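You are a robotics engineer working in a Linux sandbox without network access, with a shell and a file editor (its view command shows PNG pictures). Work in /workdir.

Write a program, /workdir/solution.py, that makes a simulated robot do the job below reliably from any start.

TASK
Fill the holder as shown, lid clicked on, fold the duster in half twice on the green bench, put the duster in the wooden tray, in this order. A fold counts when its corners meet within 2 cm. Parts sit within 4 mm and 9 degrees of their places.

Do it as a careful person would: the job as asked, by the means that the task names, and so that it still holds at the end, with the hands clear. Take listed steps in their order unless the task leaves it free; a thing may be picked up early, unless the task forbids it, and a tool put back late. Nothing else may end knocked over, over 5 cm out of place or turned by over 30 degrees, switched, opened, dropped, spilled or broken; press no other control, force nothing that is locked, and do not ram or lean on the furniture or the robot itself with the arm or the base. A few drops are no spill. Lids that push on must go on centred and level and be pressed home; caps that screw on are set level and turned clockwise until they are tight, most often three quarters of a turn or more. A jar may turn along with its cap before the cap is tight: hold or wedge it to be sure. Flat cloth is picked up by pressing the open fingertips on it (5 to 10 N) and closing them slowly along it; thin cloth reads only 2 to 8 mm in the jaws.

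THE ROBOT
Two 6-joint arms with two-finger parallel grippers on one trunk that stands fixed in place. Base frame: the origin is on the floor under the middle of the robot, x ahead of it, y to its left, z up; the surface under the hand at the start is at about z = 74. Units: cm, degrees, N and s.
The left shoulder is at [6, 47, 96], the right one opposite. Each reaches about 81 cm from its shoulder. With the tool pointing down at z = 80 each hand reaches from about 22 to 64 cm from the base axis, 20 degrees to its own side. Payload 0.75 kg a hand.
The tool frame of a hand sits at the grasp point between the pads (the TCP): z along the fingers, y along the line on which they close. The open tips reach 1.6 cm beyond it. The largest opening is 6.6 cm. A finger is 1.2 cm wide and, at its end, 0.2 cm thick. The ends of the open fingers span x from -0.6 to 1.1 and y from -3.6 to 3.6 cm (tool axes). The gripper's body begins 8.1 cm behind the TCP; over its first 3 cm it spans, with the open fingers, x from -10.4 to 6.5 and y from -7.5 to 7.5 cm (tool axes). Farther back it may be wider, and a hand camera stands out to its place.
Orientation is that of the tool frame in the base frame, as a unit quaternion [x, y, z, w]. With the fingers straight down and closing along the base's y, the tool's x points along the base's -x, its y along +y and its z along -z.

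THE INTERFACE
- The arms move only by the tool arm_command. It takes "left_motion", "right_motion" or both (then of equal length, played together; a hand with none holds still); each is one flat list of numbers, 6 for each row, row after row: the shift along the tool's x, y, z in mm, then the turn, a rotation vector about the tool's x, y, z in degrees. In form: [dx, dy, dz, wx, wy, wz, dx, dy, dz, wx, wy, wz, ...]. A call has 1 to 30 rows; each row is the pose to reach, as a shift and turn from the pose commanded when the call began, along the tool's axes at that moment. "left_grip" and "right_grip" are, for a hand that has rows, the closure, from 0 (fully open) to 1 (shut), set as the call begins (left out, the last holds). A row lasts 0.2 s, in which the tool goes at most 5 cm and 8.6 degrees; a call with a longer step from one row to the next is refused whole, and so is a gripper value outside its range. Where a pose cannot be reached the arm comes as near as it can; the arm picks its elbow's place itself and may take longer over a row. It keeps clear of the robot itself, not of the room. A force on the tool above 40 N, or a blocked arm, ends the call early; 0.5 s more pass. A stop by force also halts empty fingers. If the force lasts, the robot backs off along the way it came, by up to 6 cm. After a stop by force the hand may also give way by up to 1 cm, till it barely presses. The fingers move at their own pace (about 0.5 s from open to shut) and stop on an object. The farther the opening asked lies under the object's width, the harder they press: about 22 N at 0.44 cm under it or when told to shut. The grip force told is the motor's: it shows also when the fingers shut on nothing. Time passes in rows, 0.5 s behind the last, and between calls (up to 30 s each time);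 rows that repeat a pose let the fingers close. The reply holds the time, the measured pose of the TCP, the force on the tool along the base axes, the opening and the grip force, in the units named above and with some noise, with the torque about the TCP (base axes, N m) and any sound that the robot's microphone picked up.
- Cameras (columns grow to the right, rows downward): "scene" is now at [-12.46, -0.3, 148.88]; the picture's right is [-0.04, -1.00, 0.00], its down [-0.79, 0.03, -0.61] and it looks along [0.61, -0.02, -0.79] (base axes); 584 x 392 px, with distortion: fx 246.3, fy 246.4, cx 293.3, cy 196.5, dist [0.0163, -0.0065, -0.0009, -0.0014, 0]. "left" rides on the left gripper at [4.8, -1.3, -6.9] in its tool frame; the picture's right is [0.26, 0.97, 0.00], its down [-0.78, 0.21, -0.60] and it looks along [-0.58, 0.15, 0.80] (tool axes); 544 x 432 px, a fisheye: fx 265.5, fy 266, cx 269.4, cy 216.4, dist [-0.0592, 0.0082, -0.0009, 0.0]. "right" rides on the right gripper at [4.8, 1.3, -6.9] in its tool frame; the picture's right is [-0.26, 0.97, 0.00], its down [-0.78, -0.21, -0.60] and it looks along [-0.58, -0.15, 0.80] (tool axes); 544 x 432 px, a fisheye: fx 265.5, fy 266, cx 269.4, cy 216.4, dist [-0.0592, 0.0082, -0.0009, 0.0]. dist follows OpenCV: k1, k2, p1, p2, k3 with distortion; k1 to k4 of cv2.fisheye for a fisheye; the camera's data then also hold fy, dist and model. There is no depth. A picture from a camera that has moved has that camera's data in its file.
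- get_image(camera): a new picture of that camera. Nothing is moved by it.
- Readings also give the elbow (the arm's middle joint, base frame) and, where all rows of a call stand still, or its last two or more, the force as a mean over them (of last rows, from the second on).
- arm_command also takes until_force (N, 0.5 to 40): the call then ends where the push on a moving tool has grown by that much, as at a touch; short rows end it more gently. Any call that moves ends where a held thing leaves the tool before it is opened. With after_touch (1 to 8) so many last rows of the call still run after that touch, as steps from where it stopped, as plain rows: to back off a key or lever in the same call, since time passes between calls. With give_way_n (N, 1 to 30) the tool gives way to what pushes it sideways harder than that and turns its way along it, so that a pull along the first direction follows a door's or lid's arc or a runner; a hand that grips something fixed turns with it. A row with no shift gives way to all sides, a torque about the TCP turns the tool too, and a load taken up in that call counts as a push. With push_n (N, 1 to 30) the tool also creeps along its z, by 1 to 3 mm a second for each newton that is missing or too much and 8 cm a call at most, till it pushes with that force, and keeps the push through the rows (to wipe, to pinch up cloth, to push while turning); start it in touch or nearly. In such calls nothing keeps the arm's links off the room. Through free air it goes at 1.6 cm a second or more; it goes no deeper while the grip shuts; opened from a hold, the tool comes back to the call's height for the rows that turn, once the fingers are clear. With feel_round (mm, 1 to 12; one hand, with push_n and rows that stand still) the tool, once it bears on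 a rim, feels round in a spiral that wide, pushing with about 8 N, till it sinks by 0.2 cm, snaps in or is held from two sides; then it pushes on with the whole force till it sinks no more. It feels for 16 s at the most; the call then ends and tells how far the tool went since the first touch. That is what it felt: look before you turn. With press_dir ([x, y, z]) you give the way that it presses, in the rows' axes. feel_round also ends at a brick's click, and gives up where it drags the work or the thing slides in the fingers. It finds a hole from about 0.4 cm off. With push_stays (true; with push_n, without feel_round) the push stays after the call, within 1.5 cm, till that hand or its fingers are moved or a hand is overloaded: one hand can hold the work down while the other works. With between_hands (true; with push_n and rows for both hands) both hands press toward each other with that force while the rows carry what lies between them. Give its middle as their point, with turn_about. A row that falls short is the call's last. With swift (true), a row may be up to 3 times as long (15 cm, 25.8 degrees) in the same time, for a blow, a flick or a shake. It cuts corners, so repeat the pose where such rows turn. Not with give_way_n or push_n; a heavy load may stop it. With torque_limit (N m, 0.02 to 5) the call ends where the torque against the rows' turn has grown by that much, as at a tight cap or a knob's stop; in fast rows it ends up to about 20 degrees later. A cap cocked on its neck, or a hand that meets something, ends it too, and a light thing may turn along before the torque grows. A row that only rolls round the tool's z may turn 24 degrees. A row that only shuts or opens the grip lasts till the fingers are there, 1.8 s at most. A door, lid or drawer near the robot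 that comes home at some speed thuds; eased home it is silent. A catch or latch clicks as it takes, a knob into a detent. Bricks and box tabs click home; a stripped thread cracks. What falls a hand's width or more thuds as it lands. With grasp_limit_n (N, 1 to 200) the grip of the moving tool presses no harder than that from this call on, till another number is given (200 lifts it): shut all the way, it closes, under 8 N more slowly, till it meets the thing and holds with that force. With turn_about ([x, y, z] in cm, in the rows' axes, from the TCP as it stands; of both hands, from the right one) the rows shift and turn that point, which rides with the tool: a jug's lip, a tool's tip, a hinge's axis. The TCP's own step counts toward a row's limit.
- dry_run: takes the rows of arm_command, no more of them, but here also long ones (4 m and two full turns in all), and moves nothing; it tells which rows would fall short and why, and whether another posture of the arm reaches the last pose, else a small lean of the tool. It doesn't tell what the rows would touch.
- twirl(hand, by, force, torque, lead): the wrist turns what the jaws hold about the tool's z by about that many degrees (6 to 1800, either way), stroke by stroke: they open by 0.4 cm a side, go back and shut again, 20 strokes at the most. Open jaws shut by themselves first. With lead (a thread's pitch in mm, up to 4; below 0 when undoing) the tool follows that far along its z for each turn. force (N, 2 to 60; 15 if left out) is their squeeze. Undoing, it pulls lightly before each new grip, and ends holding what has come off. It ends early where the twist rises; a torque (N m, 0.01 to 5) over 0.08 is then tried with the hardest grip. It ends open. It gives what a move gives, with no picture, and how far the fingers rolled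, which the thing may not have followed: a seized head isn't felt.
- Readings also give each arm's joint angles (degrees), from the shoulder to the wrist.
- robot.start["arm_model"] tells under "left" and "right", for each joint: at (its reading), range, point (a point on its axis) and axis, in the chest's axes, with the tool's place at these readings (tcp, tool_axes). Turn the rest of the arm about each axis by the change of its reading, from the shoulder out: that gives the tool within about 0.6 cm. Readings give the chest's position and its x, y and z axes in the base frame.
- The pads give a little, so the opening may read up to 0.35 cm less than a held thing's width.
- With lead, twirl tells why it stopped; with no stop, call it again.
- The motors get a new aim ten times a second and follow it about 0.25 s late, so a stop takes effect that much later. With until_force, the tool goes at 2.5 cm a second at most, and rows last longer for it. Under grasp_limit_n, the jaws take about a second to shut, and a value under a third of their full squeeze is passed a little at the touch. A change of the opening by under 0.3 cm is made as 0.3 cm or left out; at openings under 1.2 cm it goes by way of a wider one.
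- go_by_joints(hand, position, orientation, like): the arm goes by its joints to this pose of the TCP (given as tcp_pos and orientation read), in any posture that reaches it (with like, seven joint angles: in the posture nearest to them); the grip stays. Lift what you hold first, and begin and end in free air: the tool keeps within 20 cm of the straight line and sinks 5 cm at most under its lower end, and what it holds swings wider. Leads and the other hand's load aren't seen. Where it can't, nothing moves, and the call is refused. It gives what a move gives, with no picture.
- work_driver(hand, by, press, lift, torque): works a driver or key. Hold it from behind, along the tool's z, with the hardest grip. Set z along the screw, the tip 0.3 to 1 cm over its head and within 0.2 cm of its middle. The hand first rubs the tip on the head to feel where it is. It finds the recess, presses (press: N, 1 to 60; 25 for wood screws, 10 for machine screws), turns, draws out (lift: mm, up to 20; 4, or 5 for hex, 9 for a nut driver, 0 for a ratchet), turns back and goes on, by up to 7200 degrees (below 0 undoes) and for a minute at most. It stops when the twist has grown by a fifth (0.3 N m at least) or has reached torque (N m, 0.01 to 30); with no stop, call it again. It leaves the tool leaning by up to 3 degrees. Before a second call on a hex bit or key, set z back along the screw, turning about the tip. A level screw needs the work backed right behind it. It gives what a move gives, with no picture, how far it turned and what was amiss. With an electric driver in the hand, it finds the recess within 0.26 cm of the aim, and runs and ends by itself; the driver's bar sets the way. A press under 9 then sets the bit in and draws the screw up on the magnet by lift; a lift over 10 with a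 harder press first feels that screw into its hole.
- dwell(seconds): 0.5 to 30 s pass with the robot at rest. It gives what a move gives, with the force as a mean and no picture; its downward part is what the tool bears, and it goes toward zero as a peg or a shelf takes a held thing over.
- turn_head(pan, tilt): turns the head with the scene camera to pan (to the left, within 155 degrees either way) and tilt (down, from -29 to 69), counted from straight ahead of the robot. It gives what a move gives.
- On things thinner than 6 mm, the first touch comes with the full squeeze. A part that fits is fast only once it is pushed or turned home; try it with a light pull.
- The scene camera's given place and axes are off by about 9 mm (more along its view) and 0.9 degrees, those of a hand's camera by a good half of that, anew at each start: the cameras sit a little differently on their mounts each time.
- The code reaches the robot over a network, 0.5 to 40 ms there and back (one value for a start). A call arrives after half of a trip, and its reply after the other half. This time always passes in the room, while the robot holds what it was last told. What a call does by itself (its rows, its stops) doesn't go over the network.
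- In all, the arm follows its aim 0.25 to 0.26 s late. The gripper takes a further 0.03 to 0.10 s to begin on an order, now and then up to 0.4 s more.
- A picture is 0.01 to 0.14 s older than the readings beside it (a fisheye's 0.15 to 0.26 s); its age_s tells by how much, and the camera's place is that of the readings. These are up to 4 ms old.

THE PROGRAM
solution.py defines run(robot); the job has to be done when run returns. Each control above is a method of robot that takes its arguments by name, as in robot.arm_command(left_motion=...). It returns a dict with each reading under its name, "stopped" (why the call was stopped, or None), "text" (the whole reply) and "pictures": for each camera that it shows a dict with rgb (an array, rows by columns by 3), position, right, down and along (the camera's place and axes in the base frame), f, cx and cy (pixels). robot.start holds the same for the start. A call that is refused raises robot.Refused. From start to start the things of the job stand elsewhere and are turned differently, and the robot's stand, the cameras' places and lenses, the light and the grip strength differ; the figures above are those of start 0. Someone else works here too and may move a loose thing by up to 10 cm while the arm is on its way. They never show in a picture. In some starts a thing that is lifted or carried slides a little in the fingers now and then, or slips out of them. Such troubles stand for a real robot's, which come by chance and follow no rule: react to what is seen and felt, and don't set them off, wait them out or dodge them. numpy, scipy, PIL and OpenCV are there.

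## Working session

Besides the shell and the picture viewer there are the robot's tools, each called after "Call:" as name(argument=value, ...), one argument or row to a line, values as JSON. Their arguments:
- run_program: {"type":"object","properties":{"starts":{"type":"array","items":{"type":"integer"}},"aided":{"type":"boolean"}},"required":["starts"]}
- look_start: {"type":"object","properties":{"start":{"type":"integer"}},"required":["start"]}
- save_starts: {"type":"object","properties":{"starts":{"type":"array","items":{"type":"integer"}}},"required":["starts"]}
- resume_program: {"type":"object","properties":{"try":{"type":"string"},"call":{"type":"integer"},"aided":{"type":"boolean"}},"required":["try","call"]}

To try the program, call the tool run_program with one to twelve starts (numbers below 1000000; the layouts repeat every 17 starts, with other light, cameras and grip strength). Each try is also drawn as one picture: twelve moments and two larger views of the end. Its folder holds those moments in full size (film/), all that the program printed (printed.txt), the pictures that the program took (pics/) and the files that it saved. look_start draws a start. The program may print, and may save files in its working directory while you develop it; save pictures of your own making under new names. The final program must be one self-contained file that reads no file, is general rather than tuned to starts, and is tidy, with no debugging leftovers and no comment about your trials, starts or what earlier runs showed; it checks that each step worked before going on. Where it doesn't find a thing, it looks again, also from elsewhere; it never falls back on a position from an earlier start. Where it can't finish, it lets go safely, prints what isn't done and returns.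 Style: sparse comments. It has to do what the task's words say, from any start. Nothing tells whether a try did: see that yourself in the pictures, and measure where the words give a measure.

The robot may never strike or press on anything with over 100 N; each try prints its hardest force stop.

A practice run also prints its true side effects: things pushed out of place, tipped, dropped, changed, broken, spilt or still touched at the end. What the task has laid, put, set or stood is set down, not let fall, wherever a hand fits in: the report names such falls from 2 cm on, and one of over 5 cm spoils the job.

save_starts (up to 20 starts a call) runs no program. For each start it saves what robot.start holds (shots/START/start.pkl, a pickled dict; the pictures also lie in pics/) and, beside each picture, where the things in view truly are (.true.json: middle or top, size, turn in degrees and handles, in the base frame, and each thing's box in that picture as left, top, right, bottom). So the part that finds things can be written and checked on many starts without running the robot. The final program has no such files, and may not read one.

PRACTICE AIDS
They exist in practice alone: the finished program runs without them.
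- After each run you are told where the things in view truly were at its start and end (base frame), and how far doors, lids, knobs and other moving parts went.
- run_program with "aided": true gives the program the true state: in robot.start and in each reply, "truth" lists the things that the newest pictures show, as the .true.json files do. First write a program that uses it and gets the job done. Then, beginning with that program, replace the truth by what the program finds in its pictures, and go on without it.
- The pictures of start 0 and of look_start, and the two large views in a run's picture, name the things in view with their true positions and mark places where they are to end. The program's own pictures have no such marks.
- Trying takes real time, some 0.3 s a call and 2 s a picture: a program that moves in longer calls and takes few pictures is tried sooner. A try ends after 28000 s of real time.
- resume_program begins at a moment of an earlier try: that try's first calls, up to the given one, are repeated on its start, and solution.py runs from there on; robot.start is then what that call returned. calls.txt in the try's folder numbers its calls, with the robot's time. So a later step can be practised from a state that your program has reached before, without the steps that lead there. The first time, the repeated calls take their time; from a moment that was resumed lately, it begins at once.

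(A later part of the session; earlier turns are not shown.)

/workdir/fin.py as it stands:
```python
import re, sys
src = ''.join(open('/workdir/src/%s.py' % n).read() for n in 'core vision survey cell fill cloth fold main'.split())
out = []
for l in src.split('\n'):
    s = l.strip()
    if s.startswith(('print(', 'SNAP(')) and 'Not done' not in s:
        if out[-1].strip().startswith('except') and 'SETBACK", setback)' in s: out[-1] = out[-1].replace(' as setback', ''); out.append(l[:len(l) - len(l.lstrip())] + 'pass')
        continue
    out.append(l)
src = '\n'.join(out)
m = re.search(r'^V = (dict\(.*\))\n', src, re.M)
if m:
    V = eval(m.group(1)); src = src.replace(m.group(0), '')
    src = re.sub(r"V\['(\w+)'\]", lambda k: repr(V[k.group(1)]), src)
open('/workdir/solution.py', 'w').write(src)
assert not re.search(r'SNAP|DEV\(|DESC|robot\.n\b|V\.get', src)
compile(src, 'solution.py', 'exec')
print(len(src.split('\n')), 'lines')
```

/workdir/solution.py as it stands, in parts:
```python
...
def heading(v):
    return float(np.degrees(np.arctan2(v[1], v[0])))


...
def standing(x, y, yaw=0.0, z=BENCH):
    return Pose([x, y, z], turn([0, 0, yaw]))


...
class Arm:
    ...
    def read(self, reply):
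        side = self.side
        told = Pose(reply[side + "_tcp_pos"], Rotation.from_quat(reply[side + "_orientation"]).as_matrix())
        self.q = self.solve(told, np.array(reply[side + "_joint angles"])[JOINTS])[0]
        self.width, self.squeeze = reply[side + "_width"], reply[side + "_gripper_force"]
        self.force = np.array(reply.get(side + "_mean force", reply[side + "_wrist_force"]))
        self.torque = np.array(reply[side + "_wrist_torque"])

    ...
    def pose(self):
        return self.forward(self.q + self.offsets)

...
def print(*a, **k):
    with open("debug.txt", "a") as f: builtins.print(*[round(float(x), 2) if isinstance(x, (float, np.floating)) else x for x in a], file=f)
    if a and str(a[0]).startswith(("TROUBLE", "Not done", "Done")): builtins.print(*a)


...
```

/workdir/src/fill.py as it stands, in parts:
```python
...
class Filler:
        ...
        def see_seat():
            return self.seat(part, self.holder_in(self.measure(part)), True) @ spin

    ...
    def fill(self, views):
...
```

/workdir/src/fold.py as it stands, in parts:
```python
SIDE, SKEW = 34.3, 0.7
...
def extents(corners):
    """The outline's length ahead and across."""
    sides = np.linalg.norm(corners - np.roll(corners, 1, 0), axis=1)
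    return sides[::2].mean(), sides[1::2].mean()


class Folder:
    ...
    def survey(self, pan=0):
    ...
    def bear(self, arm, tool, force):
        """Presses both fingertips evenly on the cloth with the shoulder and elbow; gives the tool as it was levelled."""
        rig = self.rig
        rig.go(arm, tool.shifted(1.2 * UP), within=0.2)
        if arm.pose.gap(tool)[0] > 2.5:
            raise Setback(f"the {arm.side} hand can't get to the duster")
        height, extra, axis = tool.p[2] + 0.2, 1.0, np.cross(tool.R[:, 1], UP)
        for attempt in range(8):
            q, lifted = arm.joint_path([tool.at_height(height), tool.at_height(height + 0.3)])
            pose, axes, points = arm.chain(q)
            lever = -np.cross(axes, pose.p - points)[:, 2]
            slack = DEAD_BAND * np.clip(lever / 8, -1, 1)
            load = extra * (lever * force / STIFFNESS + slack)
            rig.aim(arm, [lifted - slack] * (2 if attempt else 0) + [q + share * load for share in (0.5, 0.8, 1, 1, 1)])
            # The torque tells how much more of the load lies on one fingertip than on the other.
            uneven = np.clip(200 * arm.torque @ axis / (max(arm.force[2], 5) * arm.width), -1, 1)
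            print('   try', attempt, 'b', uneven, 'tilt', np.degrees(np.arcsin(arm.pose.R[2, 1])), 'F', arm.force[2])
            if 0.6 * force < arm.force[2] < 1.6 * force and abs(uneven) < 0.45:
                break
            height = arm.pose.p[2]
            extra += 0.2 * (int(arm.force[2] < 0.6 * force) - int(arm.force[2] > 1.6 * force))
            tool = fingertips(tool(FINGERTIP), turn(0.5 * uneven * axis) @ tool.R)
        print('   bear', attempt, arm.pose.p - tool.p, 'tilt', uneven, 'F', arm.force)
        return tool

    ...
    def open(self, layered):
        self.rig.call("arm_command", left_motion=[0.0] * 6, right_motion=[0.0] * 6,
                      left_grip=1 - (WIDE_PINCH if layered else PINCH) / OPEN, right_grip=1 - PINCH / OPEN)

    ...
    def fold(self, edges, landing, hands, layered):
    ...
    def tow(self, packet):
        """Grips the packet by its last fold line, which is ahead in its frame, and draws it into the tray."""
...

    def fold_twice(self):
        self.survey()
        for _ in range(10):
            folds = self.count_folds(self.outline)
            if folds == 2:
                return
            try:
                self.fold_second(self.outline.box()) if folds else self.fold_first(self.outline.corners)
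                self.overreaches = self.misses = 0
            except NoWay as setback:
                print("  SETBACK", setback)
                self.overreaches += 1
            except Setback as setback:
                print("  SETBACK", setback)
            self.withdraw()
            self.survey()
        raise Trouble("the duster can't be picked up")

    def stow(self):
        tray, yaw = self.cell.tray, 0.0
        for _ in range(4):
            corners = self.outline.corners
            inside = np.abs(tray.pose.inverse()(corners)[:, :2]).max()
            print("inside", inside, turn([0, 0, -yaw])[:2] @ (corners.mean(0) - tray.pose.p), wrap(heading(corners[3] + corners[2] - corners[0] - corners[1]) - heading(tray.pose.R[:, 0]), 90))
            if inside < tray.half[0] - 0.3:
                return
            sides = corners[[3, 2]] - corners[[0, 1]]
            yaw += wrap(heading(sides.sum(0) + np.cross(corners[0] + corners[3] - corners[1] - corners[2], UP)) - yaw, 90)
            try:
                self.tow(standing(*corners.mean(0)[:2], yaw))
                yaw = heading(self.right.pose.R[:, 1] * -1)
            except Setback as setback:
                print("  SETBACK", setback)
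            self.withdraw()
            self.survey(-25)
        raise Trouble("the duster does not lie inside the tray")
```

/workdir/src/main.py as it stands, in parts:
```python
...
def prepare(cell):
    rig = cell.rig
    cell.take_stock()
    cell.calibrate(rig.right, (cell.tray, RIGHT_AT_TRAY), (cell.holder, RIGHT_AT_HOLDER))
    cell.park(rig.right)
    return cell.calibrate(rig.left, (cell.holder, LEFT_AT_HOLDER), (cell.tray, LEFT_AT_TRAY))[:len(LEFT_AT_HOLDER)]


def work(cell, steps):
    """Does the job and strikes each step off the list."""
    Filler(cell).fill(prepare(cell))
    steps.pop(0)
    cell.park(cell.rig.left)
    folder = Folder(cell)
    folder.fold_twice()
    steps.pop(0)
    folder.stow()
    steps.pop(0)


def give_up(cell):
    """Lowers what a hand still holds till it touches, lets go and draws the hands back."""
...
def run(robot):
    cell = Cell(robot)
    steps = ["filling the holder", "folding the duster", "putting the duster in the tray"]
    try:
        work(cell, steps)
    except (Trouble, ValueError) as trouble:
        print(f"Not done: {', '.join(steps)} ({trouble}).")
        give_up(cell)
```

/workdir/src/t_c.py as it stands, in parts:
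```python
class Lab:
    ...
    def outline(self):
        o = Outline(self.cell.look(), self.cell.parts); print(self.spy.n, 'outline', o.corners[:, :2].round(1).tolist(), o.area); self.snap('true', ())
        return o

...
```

```bash
cd /workdir; python t96.py 162; for d in runs/162_*; do echo $d; grep -E "  try|heel|clings" $d/debug.txt | awk '/try 0/{printf " | "} /try/{printf "(%s %s %s) ",$4,$6,$8} /heel/{printf "%s", $0} /clings/{printf " C%s",$2}'; echo; grep "outline.*ALL" $d/debug.txt; done; cat src/cell.py
```

```text
stow:0
0   F  7.5  8.6 h 0.35 near L 4.1 U 3.8 far L 3.2 U 3.3 | rot L -0.3 U -0.4 sh  0.1  0.0 w 0.39 0.62 | t  0.6 u  0.3 = 1.1  
3   F  8.4  7.3 h 0.35 near L 4.3 U 3.9 far L 3.1 U 3.5 | rot L -0.2 U -0.1 sh  0.1 -0.1 w 0.28 0.18 | t  0.4 u  0.5 = 1.3  
8   F  9.3 10.1 h 0.45 near L 4.3 U 3.9 far L 3.6 U 3.8 | rot L  0.3 U  0.5 sh  0.9  0.9 w 0.40 0.17 | t  0.6 u -0.2 = 1.0  
9   F  5.8  8.2 h 0.60 near L 4.3 U 3.9 far L 3.2 U 3.4 | rot L  0.1 U  0.2 sh  0.5  0.3 w 0.26 0.35 | t  0.8 u -0.0 = 1.2  
35  F  7.5  8.9 h 0.55 near L 4.6 U 4.1 far L 3.4 U 3.5 | rot L  0.1 U  0.3 sh  0.2  0.3 w 0.29 0.17 | t  0.5 u  0.2 = 0.9  
42  F  8.4 10.6 h 0.55 near L 4.2 U 4.2 far L 3.5 U 4.0 | rot L -0.2 U -0.0 sh  0.6  0.6 w 0.25 0.21 | t  0.2 u  0.3 = 1.0  
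runs/162_start0
 | (0.59 -0.06 5.24) (-0.66 0.43 7.51) (-0.66 0.2 11.03) (-0.27 0.11 10.37)  | (-0.67 -0.12 5.32) (-0.37 -0.19 8.46)  C0.6 C0.0 | (-0.87 -0.01 7.09) (0.25 -0.45 7.49)   heel [-1.12 -1.54] [0.35 0.35] 0.3 | (-0.5 0.08 10.85) (0.1 -0.02 8.59)  C0.0 C0.0
89 outline area 322 ext 17.8 16.0 c3 30.6 -0.1 x 0.5 0.6 -0.1 y 0.7 0.9 1.0 ALL 1.1
runs/162_start3
 | (0.01 -0.03 10.38)  | (0.95 -0.02 9.75) (-0.11 0.29 9.53)  C0.0 C0.0 | (-0.06 -0.05 8.4)   heel [-0.83 -1.04] [0.31 0.39] 0.14 | (0.46 -0.07 5.75) (-0.59 0.27 8.21) (-0.5 0.16 12.03) (0.86 -0.3 6.85) (-0.25 0.38 7.32)  C0.0 C0.03
88 outline area 332 ext 18.4 16.3 c3 28.7 -1.7 x 0.8 0.3 -0.4 y 1.0 0.8 0.9 ALL 1.3
runs/162_start35
 | (-0.16 0.15 7.85)  | (-0.56 -0.02 6.35) (0.77 -0.34 9.41) (-0.61 -0.02 8.77) (1.0 -0.68 9.6) (-0.51 0.48 7.76) (0.62 -0.18 10.33) (-0.67 0.15 10.42) (0.01 -0.1 9.03)  C0.0 C0.0 | (1.0 0.01 6.68) (-0.81 0.52 8.19) (0.89 0.14 7.72) (-0.99 0.74 6.33) (0.55 0.16 7.84) (-0.16 0.33 7.5)   heel [-0.89 -1.18] [0.55 0.55] -0.02 | (-0.7 0.06 8.21) (0.79 -0.5 7.94) (-0.2 -0.05 8.89)  C0.0 C0.0
99 outline area 323 ext 17.9 15.9 c3 30.3 -1.1 x 0.3 0.6 -0.1 y 0.5 0.7 0.8 ALL 0.9
runs/162_start42
 | (0.73 -0.19 7.2) (-1.0 0.38 11.8) (0.52 -0.11 6.72) (-0.05 0.05 8.53)  | (-0.06 -0.31 8.2)  C0.0 C0.0 | (0.34 0.15 8.44)   heel [-0.81 -1.1 ] [0.55 0.55] 0.04 | (-0.33 0.09 10.58)  C0.0 C0.0
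84 outline area 321 ext 17.7 16.3 c3 29.2 -1.1 x 0.2 0.1 -0.3 y 1.0 0.5 0.8 ALL 1.0
runs/162_start8
 | (0.53 -0.17 4.37) (0.17 -0.02 5.55)  | (-0.96 0.26 9.3) (-0.22 -0.4 8.55)  C0.0 C0.0 | (0.82 0.02 7.04) (-1.0 0.59 5.97) (0.87 0.03 6.6) (-0.79 0.46 5.64) (-0.17 0.25 9.27)   heel [-1.04 -1.24] [0.41 0.49] 0.05 | (-0.13 0.01 10.09)  C0.0 C0.0
93 outline area 327 ext 17.9 16.2 c3 28.9 -1.0 x 0.1 0 -0.1 y 0.2 0.3 1.0 ALL 1.0
runs/162_start9
 | (0.86 -0.17 9.36) (-1.0 0.42 10.22) (0.61 -0.17 6.55) (-0.28 0.07 5.87)  | (0.43 0.03 8.07)  C0.0 C0.0 | (-0.3 0.04 2.8) (-0.07 -0.19 5.76)   heel [-0.76 -1.05] [0.6 0.6] 0.06 | (0.65 0.04 7.55) (0.15 0.26 8.18)  C0.0 C0.0
91 outline area 319 ext 17.7 15.9 c3 28.8 -1.4 x 0.4 0.5 -0.1 y 0.4 0.7 1.2 ALL 1.2


# ---------------------------------------------------------------- the bench and what stands on it

HEADROOM = 89.5


def lattice(xs, ys, zs, spacing=1.1):
    axes = [np.linspace(low, high, 1 + int(np.ceil((high - low) / spacing))) for low, high in (xs, ys)]
    return np.array(np.meshgrid(*axes, zs)).reshape(3, -1).T


def hand_points(width):
    """Points over the gripper, its camera and the wrist, in the tool frame."""
    levels = [row[2] for row in FINGER][::-1]
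    xs, ys = (np.array([row[i] for row in FINGER])[::-1] for i in (0, 1))
    finger = np.array([[x, y + width / 2, z] for z in np.arange(TIP, -6.6, -0.68)
                       for x in np.linspace(*(np.interp(z, levels, column) for column in xs.T), 4)
                       for y in (np.interp(z, levels, column) for column in ys.T)])
    rail, lens = lattice((-1.8, 1.9), (-7.7, 7.7), [-7.1, -9.9]), lattice((4, 6.5), (-3, 3), [-6.6])
    bracket, box = lattice((-3.6, -2.5), (-2.6, 2.6), [-8.1]), lattice((-10.8, -5), (-2.7, 2.7), [-9.3])
    return np.vstack([finger, finger * (1, -1, 1), rail, lens, bracket, box, lattice((-11.5, 4), (-3, 3), [-12, -18], 3)])


def off_trunk(points):
    return np.maximum(points[:, 0] - 18, points[:, 2] - 83.5).min()


def lying(part, spot, yaw, tilt=90):
    """The part over spot, tipped with its top toward yaw."""
    R = turn([0, 0, yaw]) @ turn([0, tilt, 0])
    middle = part.radius * abs(R[2, 0]) + part.height / 2 * abs(R[2, 2])
    return Pose(spot + middle * UP - part.height / 2 * R[:, 2], R)


def is_lying(pose):
    return pose.R[2, 2] < 0.7


class Cell:
    """What the robot knows of the bench, and the moves that keep clear of it."""

    def __init__(self, robot):
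        self.robot = robot
        self.rig = Rig(robot)
        self.holder, self.tray, self.leaflet = Holder(), Tray(), Leaflet()
        self.parts = make_parts()
        self.seated = []
        self.survey = None

    def bodies(self, *without):
        return [body for body in (self.holder, self.tray, self.leaflet, *self.parts)
                if body.pose is not None and body not in without]

    def clutter(self):
        return self.bodies(self.holder, self.tray, self.leaflet)

    def look(self, arm=None):
        camera = arm.side if arm else "scene"
        view = View(self.robot.get_image(camera=camera)["pictures"][camera], arm)
        if self.survey and not arm:
            view.pose = self.survey.head_pose(view)
        return view

    def clearance(self, poses, points, *without):
        spots = np.concatenate([pose(points) for pose in poses])
        gaps = [body.depth_outside(body.pose.inverse()(spots)).min() for body in self.bodies(*without)]
        return min([off_trunk(spots)] + gaps)

    def leg(self, arm, q, goal, points, load, floor):
        """A joint path from q up, across and down, at the lowest height over floor that clears everything."""
        start = arm.forward(q + arm.offsets)
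        for height in np.arange(max(floor, min(start.p[2], goal.p[2])), 108, 1.0):
            up, over = (pose.at_height(max(height, pose.p[2])) for pose in (start, goal))
            first, last = arm.posture(up, q) if height > start.p[2] else q, arm.posture(over)
            if first is None or last is None:
                continue
            poses = [arm.forward(first + (last - first) * s + arm.offsets) for s in np.linspace(0, 1, 33)]
            far, spin = 32 * np.max([a.gap(b) for a, b in zip(poses, poses[1:])], 0)
            n = int(np.ceil(max(far / 3.5, spin / 6.5, np.abs(last - first).max() / 6, 1)))
            low = min(pose(points)[:, 2].min() for pose in poses)
            if low > max(BENCH + 1.2, floor - 3.5) and self.clearance(poses, points, load) > 1.3:
                rise = arm.joint_path(line(start, up), q) if height > start.p[2] + 0.3 else []
                fall = arm.joint_path(line(over, goal), last) if height > goal.p[2] + 0.3 else []
                return rise + [first + (last - first) * i / n for i in range(n + 1)] + fall

    def route(self, arm, goal, load, floor):
        """The direct way to goal, else one by a place nearer to the shoulder, where the arm can rise higher."""
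        points = hand_points(arm.width)
        if load:
            points = np.r_[points, load.held(load.solid())]
        path = self.leg(arm, arm.q, goal, points, load, floor)
        for end, yaw in [(end, yaw) for yaw in (0, 35, -35, 70, -70) for end in (goal, arm.pose)]:
            if path:
                return path
            via = end.shifted(11 * turn([0, 0, yaw]) @ unit((arm.shoulder - end.p) * (1, 1, 0)))
            if arm.posture(via) is not None and self.clearance(line(via.at_height(100), via, 1.5), points, load) > 1.3:
                first = self.leg(arm, arm.q, via, points, load, floor)
                second = first and self.leg(arm, first[-1], goal, points, load, floor)
                path = second and first + second
        raise NoWay(f"the {arm.side} hand has no clear way to {goal.p.round(1)}")

    def travel(self, arm, goal, load=None, floor=HEADROOM, **options):
        return self.rig.play({arm: self.route(arm, goal, load, floor)}, **options)

    def carry(self, arm, goal, load):
        """Takes the load to goal slowly and low, round the other things rather than over them."""
        points, last = np.r_[hand_points(arm.width), load.held(load.solid())], arm.posture(goal)
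        shares, ways = np.linspace(0, 1, 21), []
        for bulge in (0, 5, -5, 10, -10, 15, -15) if last is not None else ():
            aside = bulge * unit(np.cross(UP, goal.p - arm.pose.p))
            poses = [arm.forward(arm.q + (last - arm.q) * s + arm.offsets).shifted(np.sin(np.pi * s) * aside) for s in shares]
            heights = np.array([self.lowest(pose, points, load) for pose in poses])
            heights = maximum_filter1d(np.maximum(heights, np.r_[arm.pose.p[2], 0 * shares[2:], goal.p[2]]), 3)
            places = np.array([pose.p for pose in poses])
            astray = np.maximum(0, 28 - places[:, 0]) + np.maximum(0, places[:, 1] - self.holder.pose.p[1] - 24)
            ways.append(((heights + 3 * astray).mean() + 0.08 * abs(bulge), [pose.at_height(z) for pose, z in zip(poses, heights)]))
        for cost, way in sorted(ways, key=lambda pair: pair[0])[:3]:
            with suppress(NoWay):
                print("  carry", [round(c, 1) for c, _ in ways], (np.array([pose.p[2] for pose in way[::2]]) - arm.pose.p[2] + 1.5).round())
                return self.rig.follow(arm, way + [goal], step=1.6)
        return self.rig.play({arm: self.route(arm, goal, load, 0)})

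    def lowest(self, pose, points, load):
        """The least height at which the tool and its load are clear of everything."""
        z = pose.p[2] + BENCH + 1.5 - pose(points)[:, 2].min()
        while z < 105 and self.clearance([pose.at_height(z)], points, load) < 1.5:
            z += 1.0
        return z

    def vantage(self, arm, spot, yaw=0.0, lean=0.0):
        """Moves to the nearest free pose to the one given, and takes a picture there."""
        back = unit((arm.shoulder - spot) * (1, 1, 0))
        for retreat in (0, 2, -2, 4, -4, 6, -6, 9, -9, 12, 16, 20):
            pose = Pose(spot + retreat * back, downward(yaw, lean))
            if arm.spans([pose], 1.5) and arm.posture(pose) is not None and self.clearance([pose], hand_points(OPEN)) > 2.5:
                with suppress(NoWay):
                    self.travel(arm, pose)
                    break
        return self.look(arm)

    def park(self, *arms):
        for arm in arms:
            self.travel(arm, Pose([30, 1.1 * arm.shoulder[1], 102], downward()))

    # ------------------------------------------------------------ first looks

    def find_fixture(self, body, view, xs, ys, yaws):
        others = self.bodies(body)
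        score, pose = search(body, [view], xs, ys, [turn([0, 0, yaw]) for yaw in yaws], others=others)
        pose = search_near(body, [view], pose, 1.5, 0.5, range(-6, 7, 2), others)[1]
        fits = [Fit(body, [view], pose, [2, 2, 1.5, 1, 1, 5], reaches) for reaches in ((8, 6, 4, 3, 2, 1.5), (4, 3, 2, 1.5))]
        fit = max(fits, key=lambda fit: fit.support)
        print(body.name, round(score, 2), round(fit.support, 2), fit.pose.p)
        if score > 0.1 and fit.support > 0.5:
            body.pose = standing(*view.on_plane(fit.pose.p, BENCH)[:2], heading(fit.pose.R[:, 0]))

    def review_tray(self, view):
        """Looks for the tray anew if the view doesn't show it where it stood."""
        tray, offsets = self.tray, np.arange(-12, 13, 1.5)
        support = Fit(tray, [view], tray.pose, [0.4] * 6, (3, 2, 1.5)).support
        print("  tray", support)
        if support < 0.45:
            self.find_fixture(tray, view, tray.pose.p[0] + offsets, tray.pose.p[1] + offsets, range(-45, 45, 9))

    def take_stock(self):
        rig = self.rig
        unsure = [arm for arm in rig.arms if not find_eye(View(self.robot.start["pictures"][arm.side], arm))]
        self.park(*rig.arms)
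        for arm in unsure:
            find_eye(self.look(arm))
        self.survey = Survey(rig.arms)
        for pan, tilt in ((0, 48), (15, 42), (-15, 55)):
            rig.call("turn_head", pan=pan, tilt=tilt)
            view = self.look()
            if self.holder.pose is None:
                self.find_fixture(self.holder, view, np.arange(30, 76), np.arange(-5, 66), range(-40, 41, 10))
            if self.tray.pose is None:
                self.find_fixture(self.tray, view, np.arange(28, 76, 1.5), np.arange(-72, 10, 1.5), range(-45, 45, 9))
            if self.leaflet.pose is None:
                self.find_fixture(self.leaflet, view, np.arange(45, 105, 1.5), np.arange(-10, 70, 2), range(-36, 37, 6))
            for landmark in self.bodies(self.leaflet):
                self.survey.sight(view, landmark)
            if self.holder.pose and self.tray.pose:
                return view
        raise Trouble("the holder or the tray is not to be seen")

    def calibrate(self, arm, own, other):
        """Learns the arm's errors from looks at its own landmark and at the other arm's."""
        views, seen = [], 0
        for landmark, stations in (own, other):
            for x, y, z, yaw, lean in stations:
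                views.append(self.vantage(arm, landmark.pose.p + (x, y, z), yaw, lean))
                if self.survey.sight(views[-1], landmark, rough=seen < 3):
                    seen += 1
                    self.survey.solve()
            if seen < 3:
                raise Trouble(f"the {arm.side} hand's camera can't make out the {landmark.name}")
        print(arm.side, seen, arm.offsets, self.survey.sizes.round(1))
        for view in views:
            view.refresh()
        return views

    # ------------------------------------------------------------ loose parts

    def refine(self, part, views, guess, rough=False, tilt=0.4):
        """How well the views bear out the part near guess, and its pose there (None if they don't)."""
        others = self.bodies(part, self.leaflet)
        fallen = is_lying(guess)
        spread = [0.5, 0.5, 0.17 + tilt / 14, tilt, tilt, 4 if fallen or part.symmetry else 0.01]
        yaws = (-8, -4, 0, 4, 8) if fallen and rough else (0,)
        score, pose = search_near(part, views, guess, 0.6, 0.15, yaws, [o for o in others if o in self.parts])
        yaws = range(-45, 45, 15) if part.symmetry and rough and not fallen else (0,)
        starts = [guess] + [spun(part, pose, yaw) for yaw in yaws]
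        reaches = (8, 6, 5, 3, 2, 2) if tilt > 10 else (5, 3, 2, 2)
        fit = best_fit(Fit(part, views, start, spread, reaches, others, part.height / 2 * UP) for start in starts)
        print("  refine", part.name, score, fit.support, fit.expected, fit.pose.p, fit.pose.R[:, 2] if fallen or tilt > 1 else heading(fit.pose.R[:, 0]))
        borne_out = score > 0 and fit.support > 0.4 and score + fit.support > 0.8 or score > -0.2 and fit.support > 0.6 and not rough
        return (score + fit.support, fit.pose) if borne_out else (0, None)

    def sightings(self, part, views):
        """Merits and poses of what could be the part: standing, tipped on something, or fallen over."""
        holder = self.holder
        x, y, _ = holder.pose.p
        spots = lattice((max(20, x - 40), x + 20), (y - 38, y + 34), [BENCH], 0.7)
        spots[holder.depth_outside(holder.pose.inverse()(spots + UP)) < 0, 2] += holder.height
        others = self.bodies(holder, self.leaflet)
        for other in others:
            spots = spots[other.depth_outside(other.pose.inverse()(spots + 0.6 * UP)) > 0.6 * part.radius]
        scores = appearance(part, np.eye(3), spots, views)[0]
        likeliest = Pose(spots[scores.argmax()])
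        for _ in range(3):
            spot = spots[scores.argmax()]
            scores[np.linalg.norm(spots - spot, axis=1) < 4] = -1
            yield self.refine(part, views, Pose(spot), True)
        yield self.refine(part, views, likeliest.shifted(0.5 * UP), True, 15)
        bare = np.mean([sample(view.ground * view.free, view.project(spots + part.radius * UP)) for view in views], 0)
        guesses = []
        for yaw, tilt in [(yaw, 90) for yaw in range(0, 360, 12)] + [(0, 180)] * (part.name == "tin"):
            pose = lying(part, 0, yaw, tilt)
            feet = spots[bare < 0.5] + pose.p
            scores = appearance(part, pose.R, feet, views, others)[0]
            guesses.append((-scores.max(), Pose(feet[scores.argmax()], pose.R)))
        for _, guess in sorted(guesses, key=lambda pair: pair[0])[:3] if part.height > part.radius else ():
            yield self.refine(part, views, guess, True, 6)

    def locate(self, part, views):
        """Looks for the part on the bench and on the holder, and tells whether it is sure of it."""
        best, found, part.pose = 0, None, None
        for merit, pose in self.sightings(part, views):
            if merit > best:
                best, found = merit, pose
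            if best > 1.25:
                break
        if found and part.symmetry and is_lying(found) and part.last_seen is not None:
            # A stick's ends look alike; its foot is the one nearer to where it stood.
            found = min(found, spun(part, found, 180), key=lambda pose: np.linalg.norm(pose.p - part.last_seen))
        if found:
            part.pose, part.last_seen = found, found.p
        return best > 1.1

    def missing(self, parts, view):
        """Those of the parts that ought to show in the view, but don't."""
        gone = []
        for part in parts:
            others = [other for other in self.bodies(part) if other in self.parts]
            share = appearance(part, part.pose.R, part.pose.p[None], [view], others)[1][0]
            score = search_near(part, [view], part.pose, 0.6, 0.3, others=others)[0]
            print("    review", part.name, share, score) if share > 0.3 and score < 0.3 else None
            if share > 0.4 and score < 0.0:
                gone.append(part)
        return gone
```

```bash
cd /workdir; sed -i 's/turn(0.5 \* uneven \* axis)/turn(0.26 * uneven * axis)/; /^V = {}$/d' src/fold.py; sed -i 's/^STATE = .*/STATE = ""; V = {}/' src/dev.py; python fin.py; python -m pyflakes solution.py 2>&1 | head; grep -n "#" solution.py; awk 'length>140' solution.py | wc -l; cat src/fill.py
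```

```text
2180 lines
python3.13: No module named pyflakes
30:# ---------------------------------------------------------------- geometry
99:# ---------------------------------------------------------------- arms
304:# ---------------------------------------------------------------- pictures
306:# Ranges of log(red/green), log(green/blue) and log(green), each counted from the bench's own colour.
326:# The finger on the +y side with the jaws shut: corners of its sections, from the tip to the carriage.
443:# ---------------------------------------------------------------- shapes
705:# ---------------------------------------------------------------- finding and fitting
858:# ---------------------------------------------------------------- calibration
959:# ---------------------------------------------------------------- the bench and what stands on it
1101:    # ------------------------------------------------------------ first looks
1156:    # ------------------------------------------------------------ loose parts
1207:            # A stick's ends look alike; its foot is the one nearer to where it stood.
1225:# ---------------------------------------------------------------- filling the holder
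1230:# The opening that a grip on each part reads, and how high above its foot it can be gripped, best first.
1272:    # ------------------------------------------------------------ planning
1324:            # A lid on its back is stood on its edge, past the tipping point.
1333:    # ------------------------------------------------------------ seeing
1393:    # ------------------------------------------------------------ handling
1431:        # The lid is only laid on here; it is pressed home with the fingertips.
1526:                # A lid that lies on the tin but won't click is laid on anew at every other try.
1560:# ---------------------------------------------------------------- the duster
1582:            # Glare bleaches the yellow, but the duster stays redder than the bench and less red than wood.
1602:        # Near left, near right, far right, far left.
1638:    # The upper layer's edge shows as a thin dark line.
1662:# The outer half goes round the others and is drawn along with the packet, so it is left a little longer.
1697:    # ------------------------------------------------------------ planning
1723:        # The hem is drawn over the bench's edge, or else swept along the bench, so that all layers lie flat.
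1766:            # The strip never lands quite where it is meant to.
1814:            # The hand leans to reach the packet and rights itself on the way.
1823:    # ------------------------------------------------------------ seeing
1848:        # The known length tells how far the camera really is from the bench.
1860:            # The robot keeps off its own body by what its motors read.
1877:    # ------------------------------------------------------------ handling
1893:            # The torque tells how much more of the load lies on one fingertip than on the other.
1999:            # The fingers shut fully only once they no longer press the cloth on the bench.
2005:        # Opening the fingers on the bench spreads the ridge out again.
2022:            # Trailing fingers bend the layers less, so that the upper ones don't run long.
2026:            # The pauses let the hem stop swinging.
2085:    # ------------------------------------------------------------ the steps
2132:# ---------------------------------------------------------------- the job
2134:# Where a hand looks from: x, y and z from the landmark, yaw and lean.
5


# ---------------------------------------------------------------- filling the holder

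FLOOR = 1.0
LID_SEAT = 3.2
CONTACT = np.array([0.3, 0.0, TIP - 0.4])
# The opening that a grip on each part reads, and how high above its foot it can be gripped, best first.
GRIPS = {"tin": (5.1, [3.1, 1.4]), "lid": (5.6, [0.8, 0.4]), "bottle": (3.5, [4.8, 3.0, 1.2]), "brush": (2.15, [7.3, 3.6]),
         "pale stick": (1.5, [5.4, 3.1, 0.8]), "dark stick": (1.5, [5.4, 3.1, 0.8])}
LEANS = [0] + [sign * angle for angle in (12, 22, 30, 38, 45, 52, 60) for sign in (1, -1)]
ROLLS = [sign * angle for angle in (90, 70, 110, 55, 125, 45, 135) for sign in (1, -1)]
OVERVIEW = [(-8, 0, 26, 0, -20), (-10, 12, 22, -20, -10), (-20, 0, 20, 0, 0), (-10, -12, 22, 20, -10)]
FURTHER_OUT = [(-20, -18, 18, 0, -10), (-14, -24, 22, 60, -10), (-8, 18, 18, 30, -10), (-2, 18, 22, 30, 15)]


def opening(part, releasing=False):
    return min(OPEN, GRIPS[part.name][0] + (0.7 if releasing and part.symmetry else 1.8))


def grasp(part, pose, grip):
    """The tool's pose for a grip, given in the part's frame, on the part at pose."""
    return (pose @ grip).shifted(max(0.0, 1.05 - part.radius) * is_lying(pose) * UP)


def backed_off(part, tool, share=1.0):
    """The tool drawn back from its grip till it is clear of the part."""
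    return tool.shifted(-share * (part.height - GRIPS[part.name][1][0] + 2.5) * tool.R[:, 2])


def holding(part, pose, rise):
    """The tool pose that holds the part at rise above pose."""
    return pose.shifted(rise * UP) @ part.held.inverse()


class Filler:
    def __init__(self, cell):
        self.cell, self.rig, self.arm = cell, cell.rig, cell.rig.left
        self.tin, self.lid = cell.parts[:2]
        self.loose = list(cell.parts)
        self.views, self.placed, self.carrying, self.taken = [], None, False, self.tin

    def seat(self, part, holder, entering=False):
        """The part's place; a stick enters tipped a little, which keeps the fingers off the brush."""
        if part is self.lid:
            return holder @ self.cell.holder.pose.inverse() @ self.tin.pose.shifted(LID_SEAT * UP)
        x, y, _ = Holder.sockets[part.name]
        return holder @ Pose([x, y, FLOOR], turn([3.0 if entering and part.symmetry else 0, 0, 0]))

    # ------------------------------------------------------------ planning

    @cache
    def best_grip(self, part, pose, width, level, lean, liked):
        """The room left and the tool in the part's frame, for the best grip at pose with this level and lean."""
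        points, choices = hand_points(width), [(-9, -9, None)]
        beneath = self.tin if part is self.lid and self.tin not in self.loose and pose.p[2] > BENCH + 3 else None
        for axes in (downward(yaw, lean) for yaw in range(0, 360, 90 if part.symmetry else 10)):
            grip = Pose(level * UP - axes @ CONTACT, axes)
            tool = grasp(part, pose, grip)
            clear = backed_off(part, tool)
            if abs(tool.R[2, 1]) > (0.25 if part.symmetry else 0.09) or tool.R[2, 2] > -0.3:
                continue
            if all(self.arm.posture(step, easy=True) is not None for step in (tool, tool.shifted(4 * UP), clear.at_height(HEADROOM))):
                way = [tool, tool.shifted(3.5 * UP)] + line(tool, clear, 1.3) + line(clear, clear.at_height(HEADROOM), 2.0)
                room = min(self.cell.clearance(way, points, part, beneath), 4 * (tool(points)[:, 2].min() - BENCH) + 0.3)
                choices.append((min(room, 1.2) - abs(wrap(heading(tool.R[:, 1]) - 90 - liked)) / 300, room, grip))
        return max(choices, key=lambda choice: choice[0])[1:]

    def plan(self, part, start, goal):
        """The grip and the part's spin at the goal, leaning no more than need be."""
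        levels = GRIPS[part.name][1]
        best, choice = 0.1, None
        for lean, level in itertools.product(ROLLS, levels) if is_lying(goal) else itertools.product(LEANS, levels[:1]):
            room, taking = self.best_grip(part, start, opening(part), level, lean, 40)
            if room > best:
                spare, leaving = self.best_grip(part, goal, opening(part, True), level, lean, heading(self.cell.holder.pose.R[:, 1]))
                if min(room, spare + 0.4) > best:
                    best, choice = min(room, spare + 0.4), (taking, Pose(R=leaving.R @ taking.R.T))
                    print("  plan", level, lean, spare, room, heading(-(start.R @ taking.R)[:, 0]), heading(-leaving.R[:, 0]))
            if best > 0.55:
                break
        return choice

    def free_spots(self, part):
        """Places on the bare bench, well inside the arm's reach, the roomiest first."""
        spots = lattice((26, 60), self.cell.holder.pose.p[1] + np.array([-20, 23]), [BENCH], 2.0)
        spots = spots[np.abs(np.linalg.norm((spots - self.arm.shoulder)[:, :2], axis=1) - 43) < 9]
        around = spots[:, None] + 5 * ring(12)[0]
        green = np.max([sample(view.likeness("green"), view.project(around)) for view in self.views], 0).mean(1)
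        room = np.min([body.depth_outside(body.pose.inverse()(spots + UP)) for body in self.cell.bodies(part)], 0)
        merit = np.minimum(room, 14) - 30 * (1 - green)
        for _ in range(3):
            if merit.max() > 3:
                spot = spots[merit.argmax()]
                merit[np.linalg.norm(spots - spot, axis=1) < 8] = 0
                yield spot

    def staging(self, part, seat=None):
        """A pose on the bench that the part can be brought to, and on to its seat from, and the plan to bring it there."""
        spots = list(self.free_spots(part))
        goals = [Pose(spot) for spot in spots]
        if is_lying(part.pose):
            # A lid on its back is stood on its edge, past the tipping point.
            tilt = 70 if part is self.lid else 90
            goals += [lying(part, spot, heading(self.arm.shoulder - spot) + yaw, tilt) for yaw in (0, 45, -45, 90, -90) for spot in spots]
        for goal in goals:
            plan = self.plan(part, part.pose, goal)
            onward = [Pose(spot) for spot in spots] if is_lying(goal) else [seat]
            if plan and (not seat or part is self.lid and is_lying(goal) or any(self.plan(part, goal, pose) for pose in onward)):
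                return goal, plan

    # ------------------------------------------------------------ seeing

    def find_parts(self, views):
        """Finds the loose parts in the views, and in more from further out if one is in doubt."""
        for stations in ([], FURTHER_OUT):
            self.views, self.placed, sure = views + self.overview(stations), None, True
            for view in self.views:
                view.discount(self.cell.holder)
            for part in self.loose:
                part.pose = None
            for part in self.loose:
                if part is self.loose[0] and self.sits(part, self.views):
                    self.placed = part
                if part.pose is None:
                    sure &= self.cell.locate(part, self.views)
                if part is self.lid and part.pose and shows_rim(part, self.views):
                    self.placed, part.pose = None, part.pose @ lying(part, 0, 0, 180)
            if sure:
                return

    def overview(self, stations=OVERVIEW):
        if self.arm.width < OPEN - 0.3:
            self.rig.grip(self.arm, OPEN)
        return [self.cell.vantage(self.arm, self.cell.holder.pose.p + row[:3], *row[3:]) for row in stations]

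    def holder_in(self, view):
        """Where the holder is as this view has it."""
        cell, known = self.cell, self.cell.holder.pose
        fit = Fit(cell.holder, [view], known, [0.3] * 6, (6, 4, 2.5, 2), cell.bodies(cell.holder, cell.leaflet),
                  known.inverse()(view.pose.p))
        return fit.pose if fit.support > 0.5 else known

    def measure(self, part):
        """Takes a picture, and from it how the part lies in the fingers if that has changed."""
        view = self.cell.look(self.arm)
        known, grip = view.tool @ part.held, part.held.inverse()(CONTACT)
        support = Fit(part, [view], known, [1e-3] * 6, (2,)).support
        if support < 0.75 * part.support:
            spread = [0.3] * 3 + [5] * 3
            fit = best_fit(Fit(part, [view], known, spread, reaches, pivot=grip) for reaches in ((8, 5, 3, 2, 2), (4, 3, 2, 2)))
            print("    refit", support, fit.support, fit.expected)
            if fit.support > max(support + 0.15, 0.5) or part.support > 1:
                part.held, part.support = view.tool.inverse() @ fit.pose, fit.support
        part.pose = view.tool @ part.held
        print("  measure %.2f" % support, "held", part.held.p, (part.pose.R[:2, 2] * 57.3), DEV(self, part))
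        return view

    def sits(self, part, views):
        """Whether the views show the part in its place; where they show it at its socket, that is taken as its pose."""
        cell = self.cell
        seat = self.seat(part, self.holder_in(views[0]) if len(views) == 1 else cell.holder.pose)
        spread = [0.3, 0.3, 0.5, 3, 3, 4 if part.symmetry else 0.01]
        others = cell.bodies(part, cell.leaflet)
        fit = best_fit(Fit(part, views, seat, spread, reaches, others) for reaches in ((8, 5, 3, 2, 2), (3, 2, 2)))
        score = appearance(part, fit.pose.R, fit.pose.p[None], views, [other for other in others if other in cell.parts[2:]])[0][0]
        miss = fit.pose.p - seat.p
        print("  seated", part.name, fit.support, score, miss, fit.pose.R[:2, 2] * 57.3, DEV(self, part))
        if fit.support < 0.55 or score < -0.3:
            return False
        home = np.abs(miss).max() < 0.6 and fit.pose.R[2, 2] > 0.99
        part.pose = self.seat(part, cell.holder.pose).shifted(np.clip(miss, -0.12, 0.12) * (1, 1, 0)) if home else fit.pose
        return home

    # ------------------------------------------------------------ handling

    def check_hold(self, part, reply=None):
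        part.last_seen = (self.arm.pose @ part.held).p
        if abs(self.arm.width - GRIPS[part.name][0]) > 0.35 or reply and reply["stopped"]:
            raise Setback(f"the {part.name} is not held as it should be")

    def let_go(self, part):
        arm, self.carrying = self.arm, False
        self.rig.grip(arm, max(opening(part, True), min(arm.width + 0.7, OPEN)))
        for goal in (backed_off(part, arm.pose), arm.pose.shifted(6 * UP + 2 * unit(arm.shoulder - arm.pose.p))):
            if arm.posture(goal, arm.q) is not None:
                return self.rig.go(arm, goal, step=1.5)

    def pick(self, part, grip, wary):
        cell, arm, rig = self.cell, self.arm, self.rig
        self.taken = part
        rig.grip(arm, opening(part))
        cell.travel(arm, backed_off(part, grasp(part, part.pose, grip)).at_height(HEADROOM))
        for share in (0.85, 0.0, 0.0):
            view = cell.look(arm)
            view.discount(cell.holder)
            others = [other for other in self.loose if other is not part and other.pose]
            part.pose = cell.refine(part, [view], part.pose)[1]
            if part.pose is None or wary and cell.missing(others, view):
                raise Setback("the parts no longer stand where they stood")
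            goal = backed_off(part, grasp(part, part.pose, grip), share)
            if rig.go(arm, goal, within=0.15, step=1.5, until_force=12)["stopped"]:
                raise Setback(f"the hand met something on its way to the {part.name}")
        rig.grip(arm, 0, grasp_limit_n=20)
        part.held, part.support = arm.pose.inverse() @ part.pose, np.inf
        print("  width", arm.width, "held", part.held.p)
        self.check_hold(part)
        self.carrying, rig.heard = True, ""
        self.check_hold(part, rig.go(arm, arm.pose.shifted(1.5 * UP), step=1.0))
        self.measure(part)

    def lower(self, part, pose):
        """Lowers the part toward pose till it touches, and tells how far above it that is."""
        # The lid is only laid on here; it is pressed home with the fingertips.
        rise = 0.2 if part is self.lid and pose.p[2] > BENCH + 3 else -0.4
        self.rig.go(self.arm, holding(part, pose, rise), step=0.15, until_force=6)
        self.check_hold(part)
        return (self.arm.pose @ part.held).p[2] - pose.p[2]

    def set_down(self, part, pose):
        self.check_hold(part, self.cell.carry(self.arm, holding(part, pose, 2.0), part))
        self.measure(part)
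        self.check_hold(part, self.rig.go(self.arm, holding(part, pose, 1.0), within=0.2))
        self.lower(part, pose)
        self.let_go(part)

    def free_hand(self, part):
        """Sets down what the hand still holds, on the bare bench if there is a way to it, and draws back."""
        arm = self.arm
        if self.carrying and arm.width > 0.5:
            held = arm.pose @ part.held
            for spot in self.free_spots(part):
                with suppress(Setback):
                    return self.set_down(part, held.shifted(spot - held.p + (held.p[2] - held(part.solid())[:, 2].min()) * UP))
            with suppress(NoWay):
                self.rig.go(arm, arm.pose.at_height(BENCH + TIP), step=0.5, until_force=6)
        self.let_go(part)

    def insert(self, part, spin):
        cell, arm, rig = self.cell, self.arm, self.rig
        depth = self.tin.height - LID_SEAT if part is self.lid else Holder.height - FLOOR

        def see_seat():
            return self.seat(part, self.holder_in(self.measure(part)), True) @ spin

        self.check_hold(part, cell.carry(arm, holding(part, self.seat(part, cell.holder.pose, True) @ spin, depth + 2.0), part))
        for attempt in range(4):
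            seat = see_seat()
            for tries in range(8):
                self.check_hold(part, rig.go(arm, holding(part, seat, depth + 0.45)))
                seat = see_seat()
                miss = part.pose.p - seat.p
                print("    off", miss)
                if np.hypot(*miss[:2]) < 0.1 + 0.015 * tries and miss[2] < depth + 0.75:
                    break
            if self.lower(part, seat) > 0.45:
                rig.push(arm, 6, 5, feel_round=4)
                print("  felt", (arm.pose @ part.held).p - seat.p, arm.force)
            if see_seat().p[2] + 0.45 > part.pose.p[2]:
                return self.let_go(part)
            rig.go(arm, arm.pose.shifted(1.2 * UP))
        raise Setback(f"the {part.name} does not go in")

    def press_lid(self):
        """Presses on the lid's middle with the shut fingers till it clicks."""
        arm, rig = self.arm, self.rig
        grip = (self.plan(self.lid, self.lid.pose, self.lid.pose) or [None])[0] if arm.pose.p[2] > HEADROOM else None
        R = self.lid.pose.R @ grip.R if grip else arm.pose.R
        touch = Pose(self.lid.pose.p + self.lid.height * UP - R @ (CONTACT[0], 0, TIP), R)
        if grip:
            self.cell.travel(arm, touch.shifted(3.0 * UP))
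        rig.grip(arm, 0)
        rig.go(arm, touch.shifted(1.2 * UP), within=0.2)
        rig.go(arm, touch.shifted(-0.6 * UP), step=0.15, until_force=6)
        for force in (14, 22, 30):
            clicked = "snap" in rig.heard
            rig.push(arm, force, 10)
            print("  pushed", force, arm.force, arm.pose.p - touch.p, DEV(self, self.lid))
            if clicked:
                break
        rig.go(arm, touch.shifted(3.0 * UP), step=1.0)
        if "snap" not in rig.heard:
            raise Setback("the lid has not clicked on")

    def rearrange(self, part, seat, wary):
        """Sets the part down where it can be taken better, or else clears away one that stands in the hand's way."""
        middle = part.pose(part.height / 2 * UP)
        near = [other for other in self.loose if other.pose and np.linalg.norm(other.pose.p - middle) < 15]
        for other in sorted(near, key=lambda other: (other is not part, np.linalg.norm(other.pose.p - middle))):
            staged = self.staging(other, seat if other is part else None)
            if staged:
                goal, (grip, spin) = staged
                print("  staging", other.name, goal.p, goal.R[:, 2])
                self.pick(other, grip, wary)
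                return self.set_down(other, goal @ spin)

    def bring(self, part, wary):
        if part.pose is None:
            raise Setback(f"the {part.name} is not to be seen")
        seat = self.seat(part, self.cell.holder.pose, True)
        plan = None if is_lying(part.pose) else self.plan(part, part.pose, seat)
        if not plan:
            self.rearrange(part, seat, wary)
            raise Setback(f"the {part.name} is not placed so that the hand can take it")
        self.pick(part, plan[0], wary)
        self.insert(part, plan[1])
        if not self.sits(part, [self.cell.look(self.arm)]):
            raise Setback(f"the {part.name} is not in its place")

    def install(self, part):
        for setbacks in range(10):
            print(part.name, "#", self.cell.robot.n)
            try:
                # A lid that lies on the tin but won't click is laid on anew at every other try.
                if self.placed is not part or part is self.lid and setbacks and not setbacks % 2:
                    self.bring(part, not setbacks)
                return self.press_lid() if part is self.lid else None
            except Setback as setback:
                print("  SETBACK", setback, "#", self.cell.robot.n, self.arm.width)
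                self.free_hand(self.taken)
                if setbacks == 9:
                    raise
                part.pose = None
                self.find_parts(self.overview())

    def strays(self, views):
        """The parts that have left their sockets again."""
        for part in self.cell.parts[1:]:
            seat = part.pose
            if not self.sits(part, views):
                if self.cell.locate(part, views) and (is_lying(part.pose) or part.pose.p[2] < BENCH + 0.5):
                    yield part
                else:
                    part.pose = seat

    def fill(self, views):
        for _ in range(2):
            self.find_parts(views)
            while self.loose:
                self.install(self.loose[0])
                self.loose.pop(0)
            views = self.overview()
            self.loose = list(self.strays(views))
            if not self.loose:
                return
        raise Trouble(f"the {self.loose[0].name} does not stay in its place")
```

```bash
cd /workdir; python - <<'E'
s=open('src/fill.py').read()
s=s.replace("        for attempt in range(4):\n            seat = see_seat()","        for _ in range(4):\n            seat = see_seat()")
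open('src/fill.py','w').write(s)
s=open('src/fold.py').read()
s=s.replace('''    def fold_twice(self):
        self.survey()''','''    def fold_twice(self):
        """Tells whether the packet's outline is small enough for its corners to meet."""
        self.survey()''').replace('''            if folds == 2:
                return
''','''            if folds == 2:
                return max(extents(self.outline.corners)) < SIDE / 2 + 2
''')
s=s.replace('''            except NoWay as setback:
                print("  SETBACK", setback)
                self.overreaches += 1
''','''            except NoWay as setback:
                self.overreaches += 1
                print("  NOWAY", setback)
''')
s=s.replace('''            try:
                self.tow(standing(*corners.mean(0)[:2], yaw))
                yaw = heading(self.right.pose.R[:, 1] * -1)
            except Setback as setback:
                print("  SETBACK", setback)
''','''            with suppress(Setback):
                self.tow(standing(*corners.mean(0)[:2], yaw))
                yaw = heading(-self.right.pose.R[:, 1])
''')
open('src/fold.py','w').write(s)
s=open('src/main.py').read()
s=s.replace('''    Filler(cell).fill(prepare(cell))
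    steps.pop(0)
''','''    Filler(cell).fill(prepare(cell))
    steps.remove(FILL)
''').replace('''    folder.fold_twice()
    steps.pop(0)
    folder.stow()
    steps.pop(0)
''','''    if folder.fold_twice():
        steps.remove(FOLD)
    folder.stow()
    steps.remove(STOW)
''').replace('''    steps = ["filling the holder", "folding the duster", "putting the duster in the tray"]
''','''    steps, reason = [FILL, FOLD, STOW], "its corners don't seem to meet"
''').replace('''        print(f"Not done: {', '.join(steps)} ({trouble}).")
        give_up(cell)
''','''        reason = str(trouble)
        give_up(cell)
    if steps:
        print(f"Not done: {', '.join(steps)} ({reason}).")
''').replace('''# Where a hand looks from''','''FILL, FOLD, STOW = "filling the holder", "folding the duster", "putting the duster in the tray"
# Where a hand looks from''')
open('src/main.py','w').write(s)
s=open('fin.py').read()
s=s.replace("src = '\\n'.join(out)\n","src = '\\n'.join(out).replace('except NoWay as setback', 'except NoWay')\n")
open('fin.py','w').write(s)
E
python fin.py; cat > lint.py <<'E'
import ast,re,collections
src=open('solution.py').read(); t=ast.parse(src)
words=collections.Counter(re.findall(r'\w+',src))
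for n in ast.walk(t):
    if isinstance(n,(ast.FunctionDef,ast.ClassDef)) and words[n.name]<2: print('unused def',n.name)
    if isinstance(n,ast.FunctionDef):
        st={x.id for x in ast.walk(n) if isinstance(x,ast.Name) and isinstance(x.ctx,ast.Store)}|{a.arg for a in n.args.args}|{x.name for x in ast.walk(n) if isinstance(x,ast.ExceptHandler) and x.name}
        ld={x.id for x in ast.walk(n) if isinstance(x,ast.Name) and isinstance(x.ctx,ast.Load)}
        if st-ld-{'_','self'}: print(n.name,n.lineno,st-ld-{'_','self'})
for n in t.body:
    for x in ast.walk(n) if isinstance(n,(ast.Assign,ast.Import,ast.ImportFrom)) else ():
        name=getattr(x,'id',None) or (isinstance(x,ast.alias) and (x.asname or x.name))
        if name and words[name]<2: print('unused',name)
st={x.attr for x in ast.walk(t) if isinstance(x,ast.Attribute) and isinstance(x.ctx,ast.Store)}; ld={x.attr for x in ast.walk(t) if isinstance(x,ast.Attribute) and isinstance(x.ctx,ast.Load)}
print('attrs',st-ld)
E
python lint.py; grep -n -B3 -A2 "^ *pass" solution.py; awk 'length>140 {print FILENAME": "FNR": "length}' solution.py; tail -48 solution.py; grep -n "open(\|pickle\|truth" solution.py
```

```text
2181 lines
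unused def __matmul__
unused def __call__
contour 686 {'eye'}
carry 1062 {'cost'}
install 1523 {'setback'}
attrs {'doubt', 'seated'}
2105-            except NoWay:
2106-                self.overreaches += 1
2107-            except Setback:
2108:                pass
2109-            self.withdraw()
2110-            self.survey()
solution.py: 1764: 145
solution.py: 1805: 155
solution.py: 1977: 154
solution.py: 2073: 149
solution.py: 2134: 145
# Where a hand looks from: x, y and z from the landmark, yaw and lean.
RIGHT_AT_TRAY = [(-4, 0, 26, 0, -10), (-4, 10, 22, -40, 0), (-4, -10, 22, 40, 0), (0, 4, 20, -90, 0), (-16, 0, 16, 0, 15), (-4, 18, 16, -80, 20)]
RIGHT_AT_HOLDER = [(-8, -24, 16, 80, 25), (-16, -20, 18, 50, 25)]
LEFT_AT_HOLDER = OVERVIEW + [(-2, -4, 17, 80, 0), (-4, 4, 17, -60, 0)]
LEFT_AT_TRAY = [(-8, 30, 18, -80, 25)]


def prepare(cell):
    rig = cell.rig
    cell.take_stock()
    cell.calibrate(rig.right, (cell.tray, RIGHT_AT_TRAY), (cell.holder, RIGHT_AT_HOLDER))
    cell.park(rig.right)
    return cell.calibrate(rig.left, (cell.holder, LEFT_AT_HOLDER), (cell.tray, LEFT_AT_TRAY))[:len(LEFT_AT_HOLDER)]


def work(cell, steps):
    """Does the job and strikes each step off the list."""
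    Filler(cell).fill(prepare(cell))
    steps.remove(FILL)
    cell.park(cell.rig.left)
    folder = Folder(cell)
    if folder.fold_twice():
        steps.remove(FOLD)
    folder.stow()
    steps.remove(STOW)


def give_up(cell):
    """Lowers what a hand still holds till it touches, lets go and draws the hands back."""
    rig = cell.rig
    for arm in rig.arms:
        with suppress(Trouble):
            if arm.squeeze > 5 and arm.width > 0.08:
                rig.go(arm, arm.pose.at_height(BENCH + TIP), step=0.5, until_force=6)
            rig.grip(arm, OPEN)
            cell.park(arm)


def run(robot):
    cell = Cell(robot)
    steps, reason = [FILL, FOLD, STOW], "its corners don't seem to meet"
    try:
        work(cell, steps)
    except (Trouble, ValueError) as trouble:
        reason = str(trouble)
        give_up(cell)
    if steps:
        print(f"Not done: {', '.join(steps)} ({reason}).")
1967:    def open(self, layered):
1983:            self.open(layered)
2006:        self.open(layered)
```

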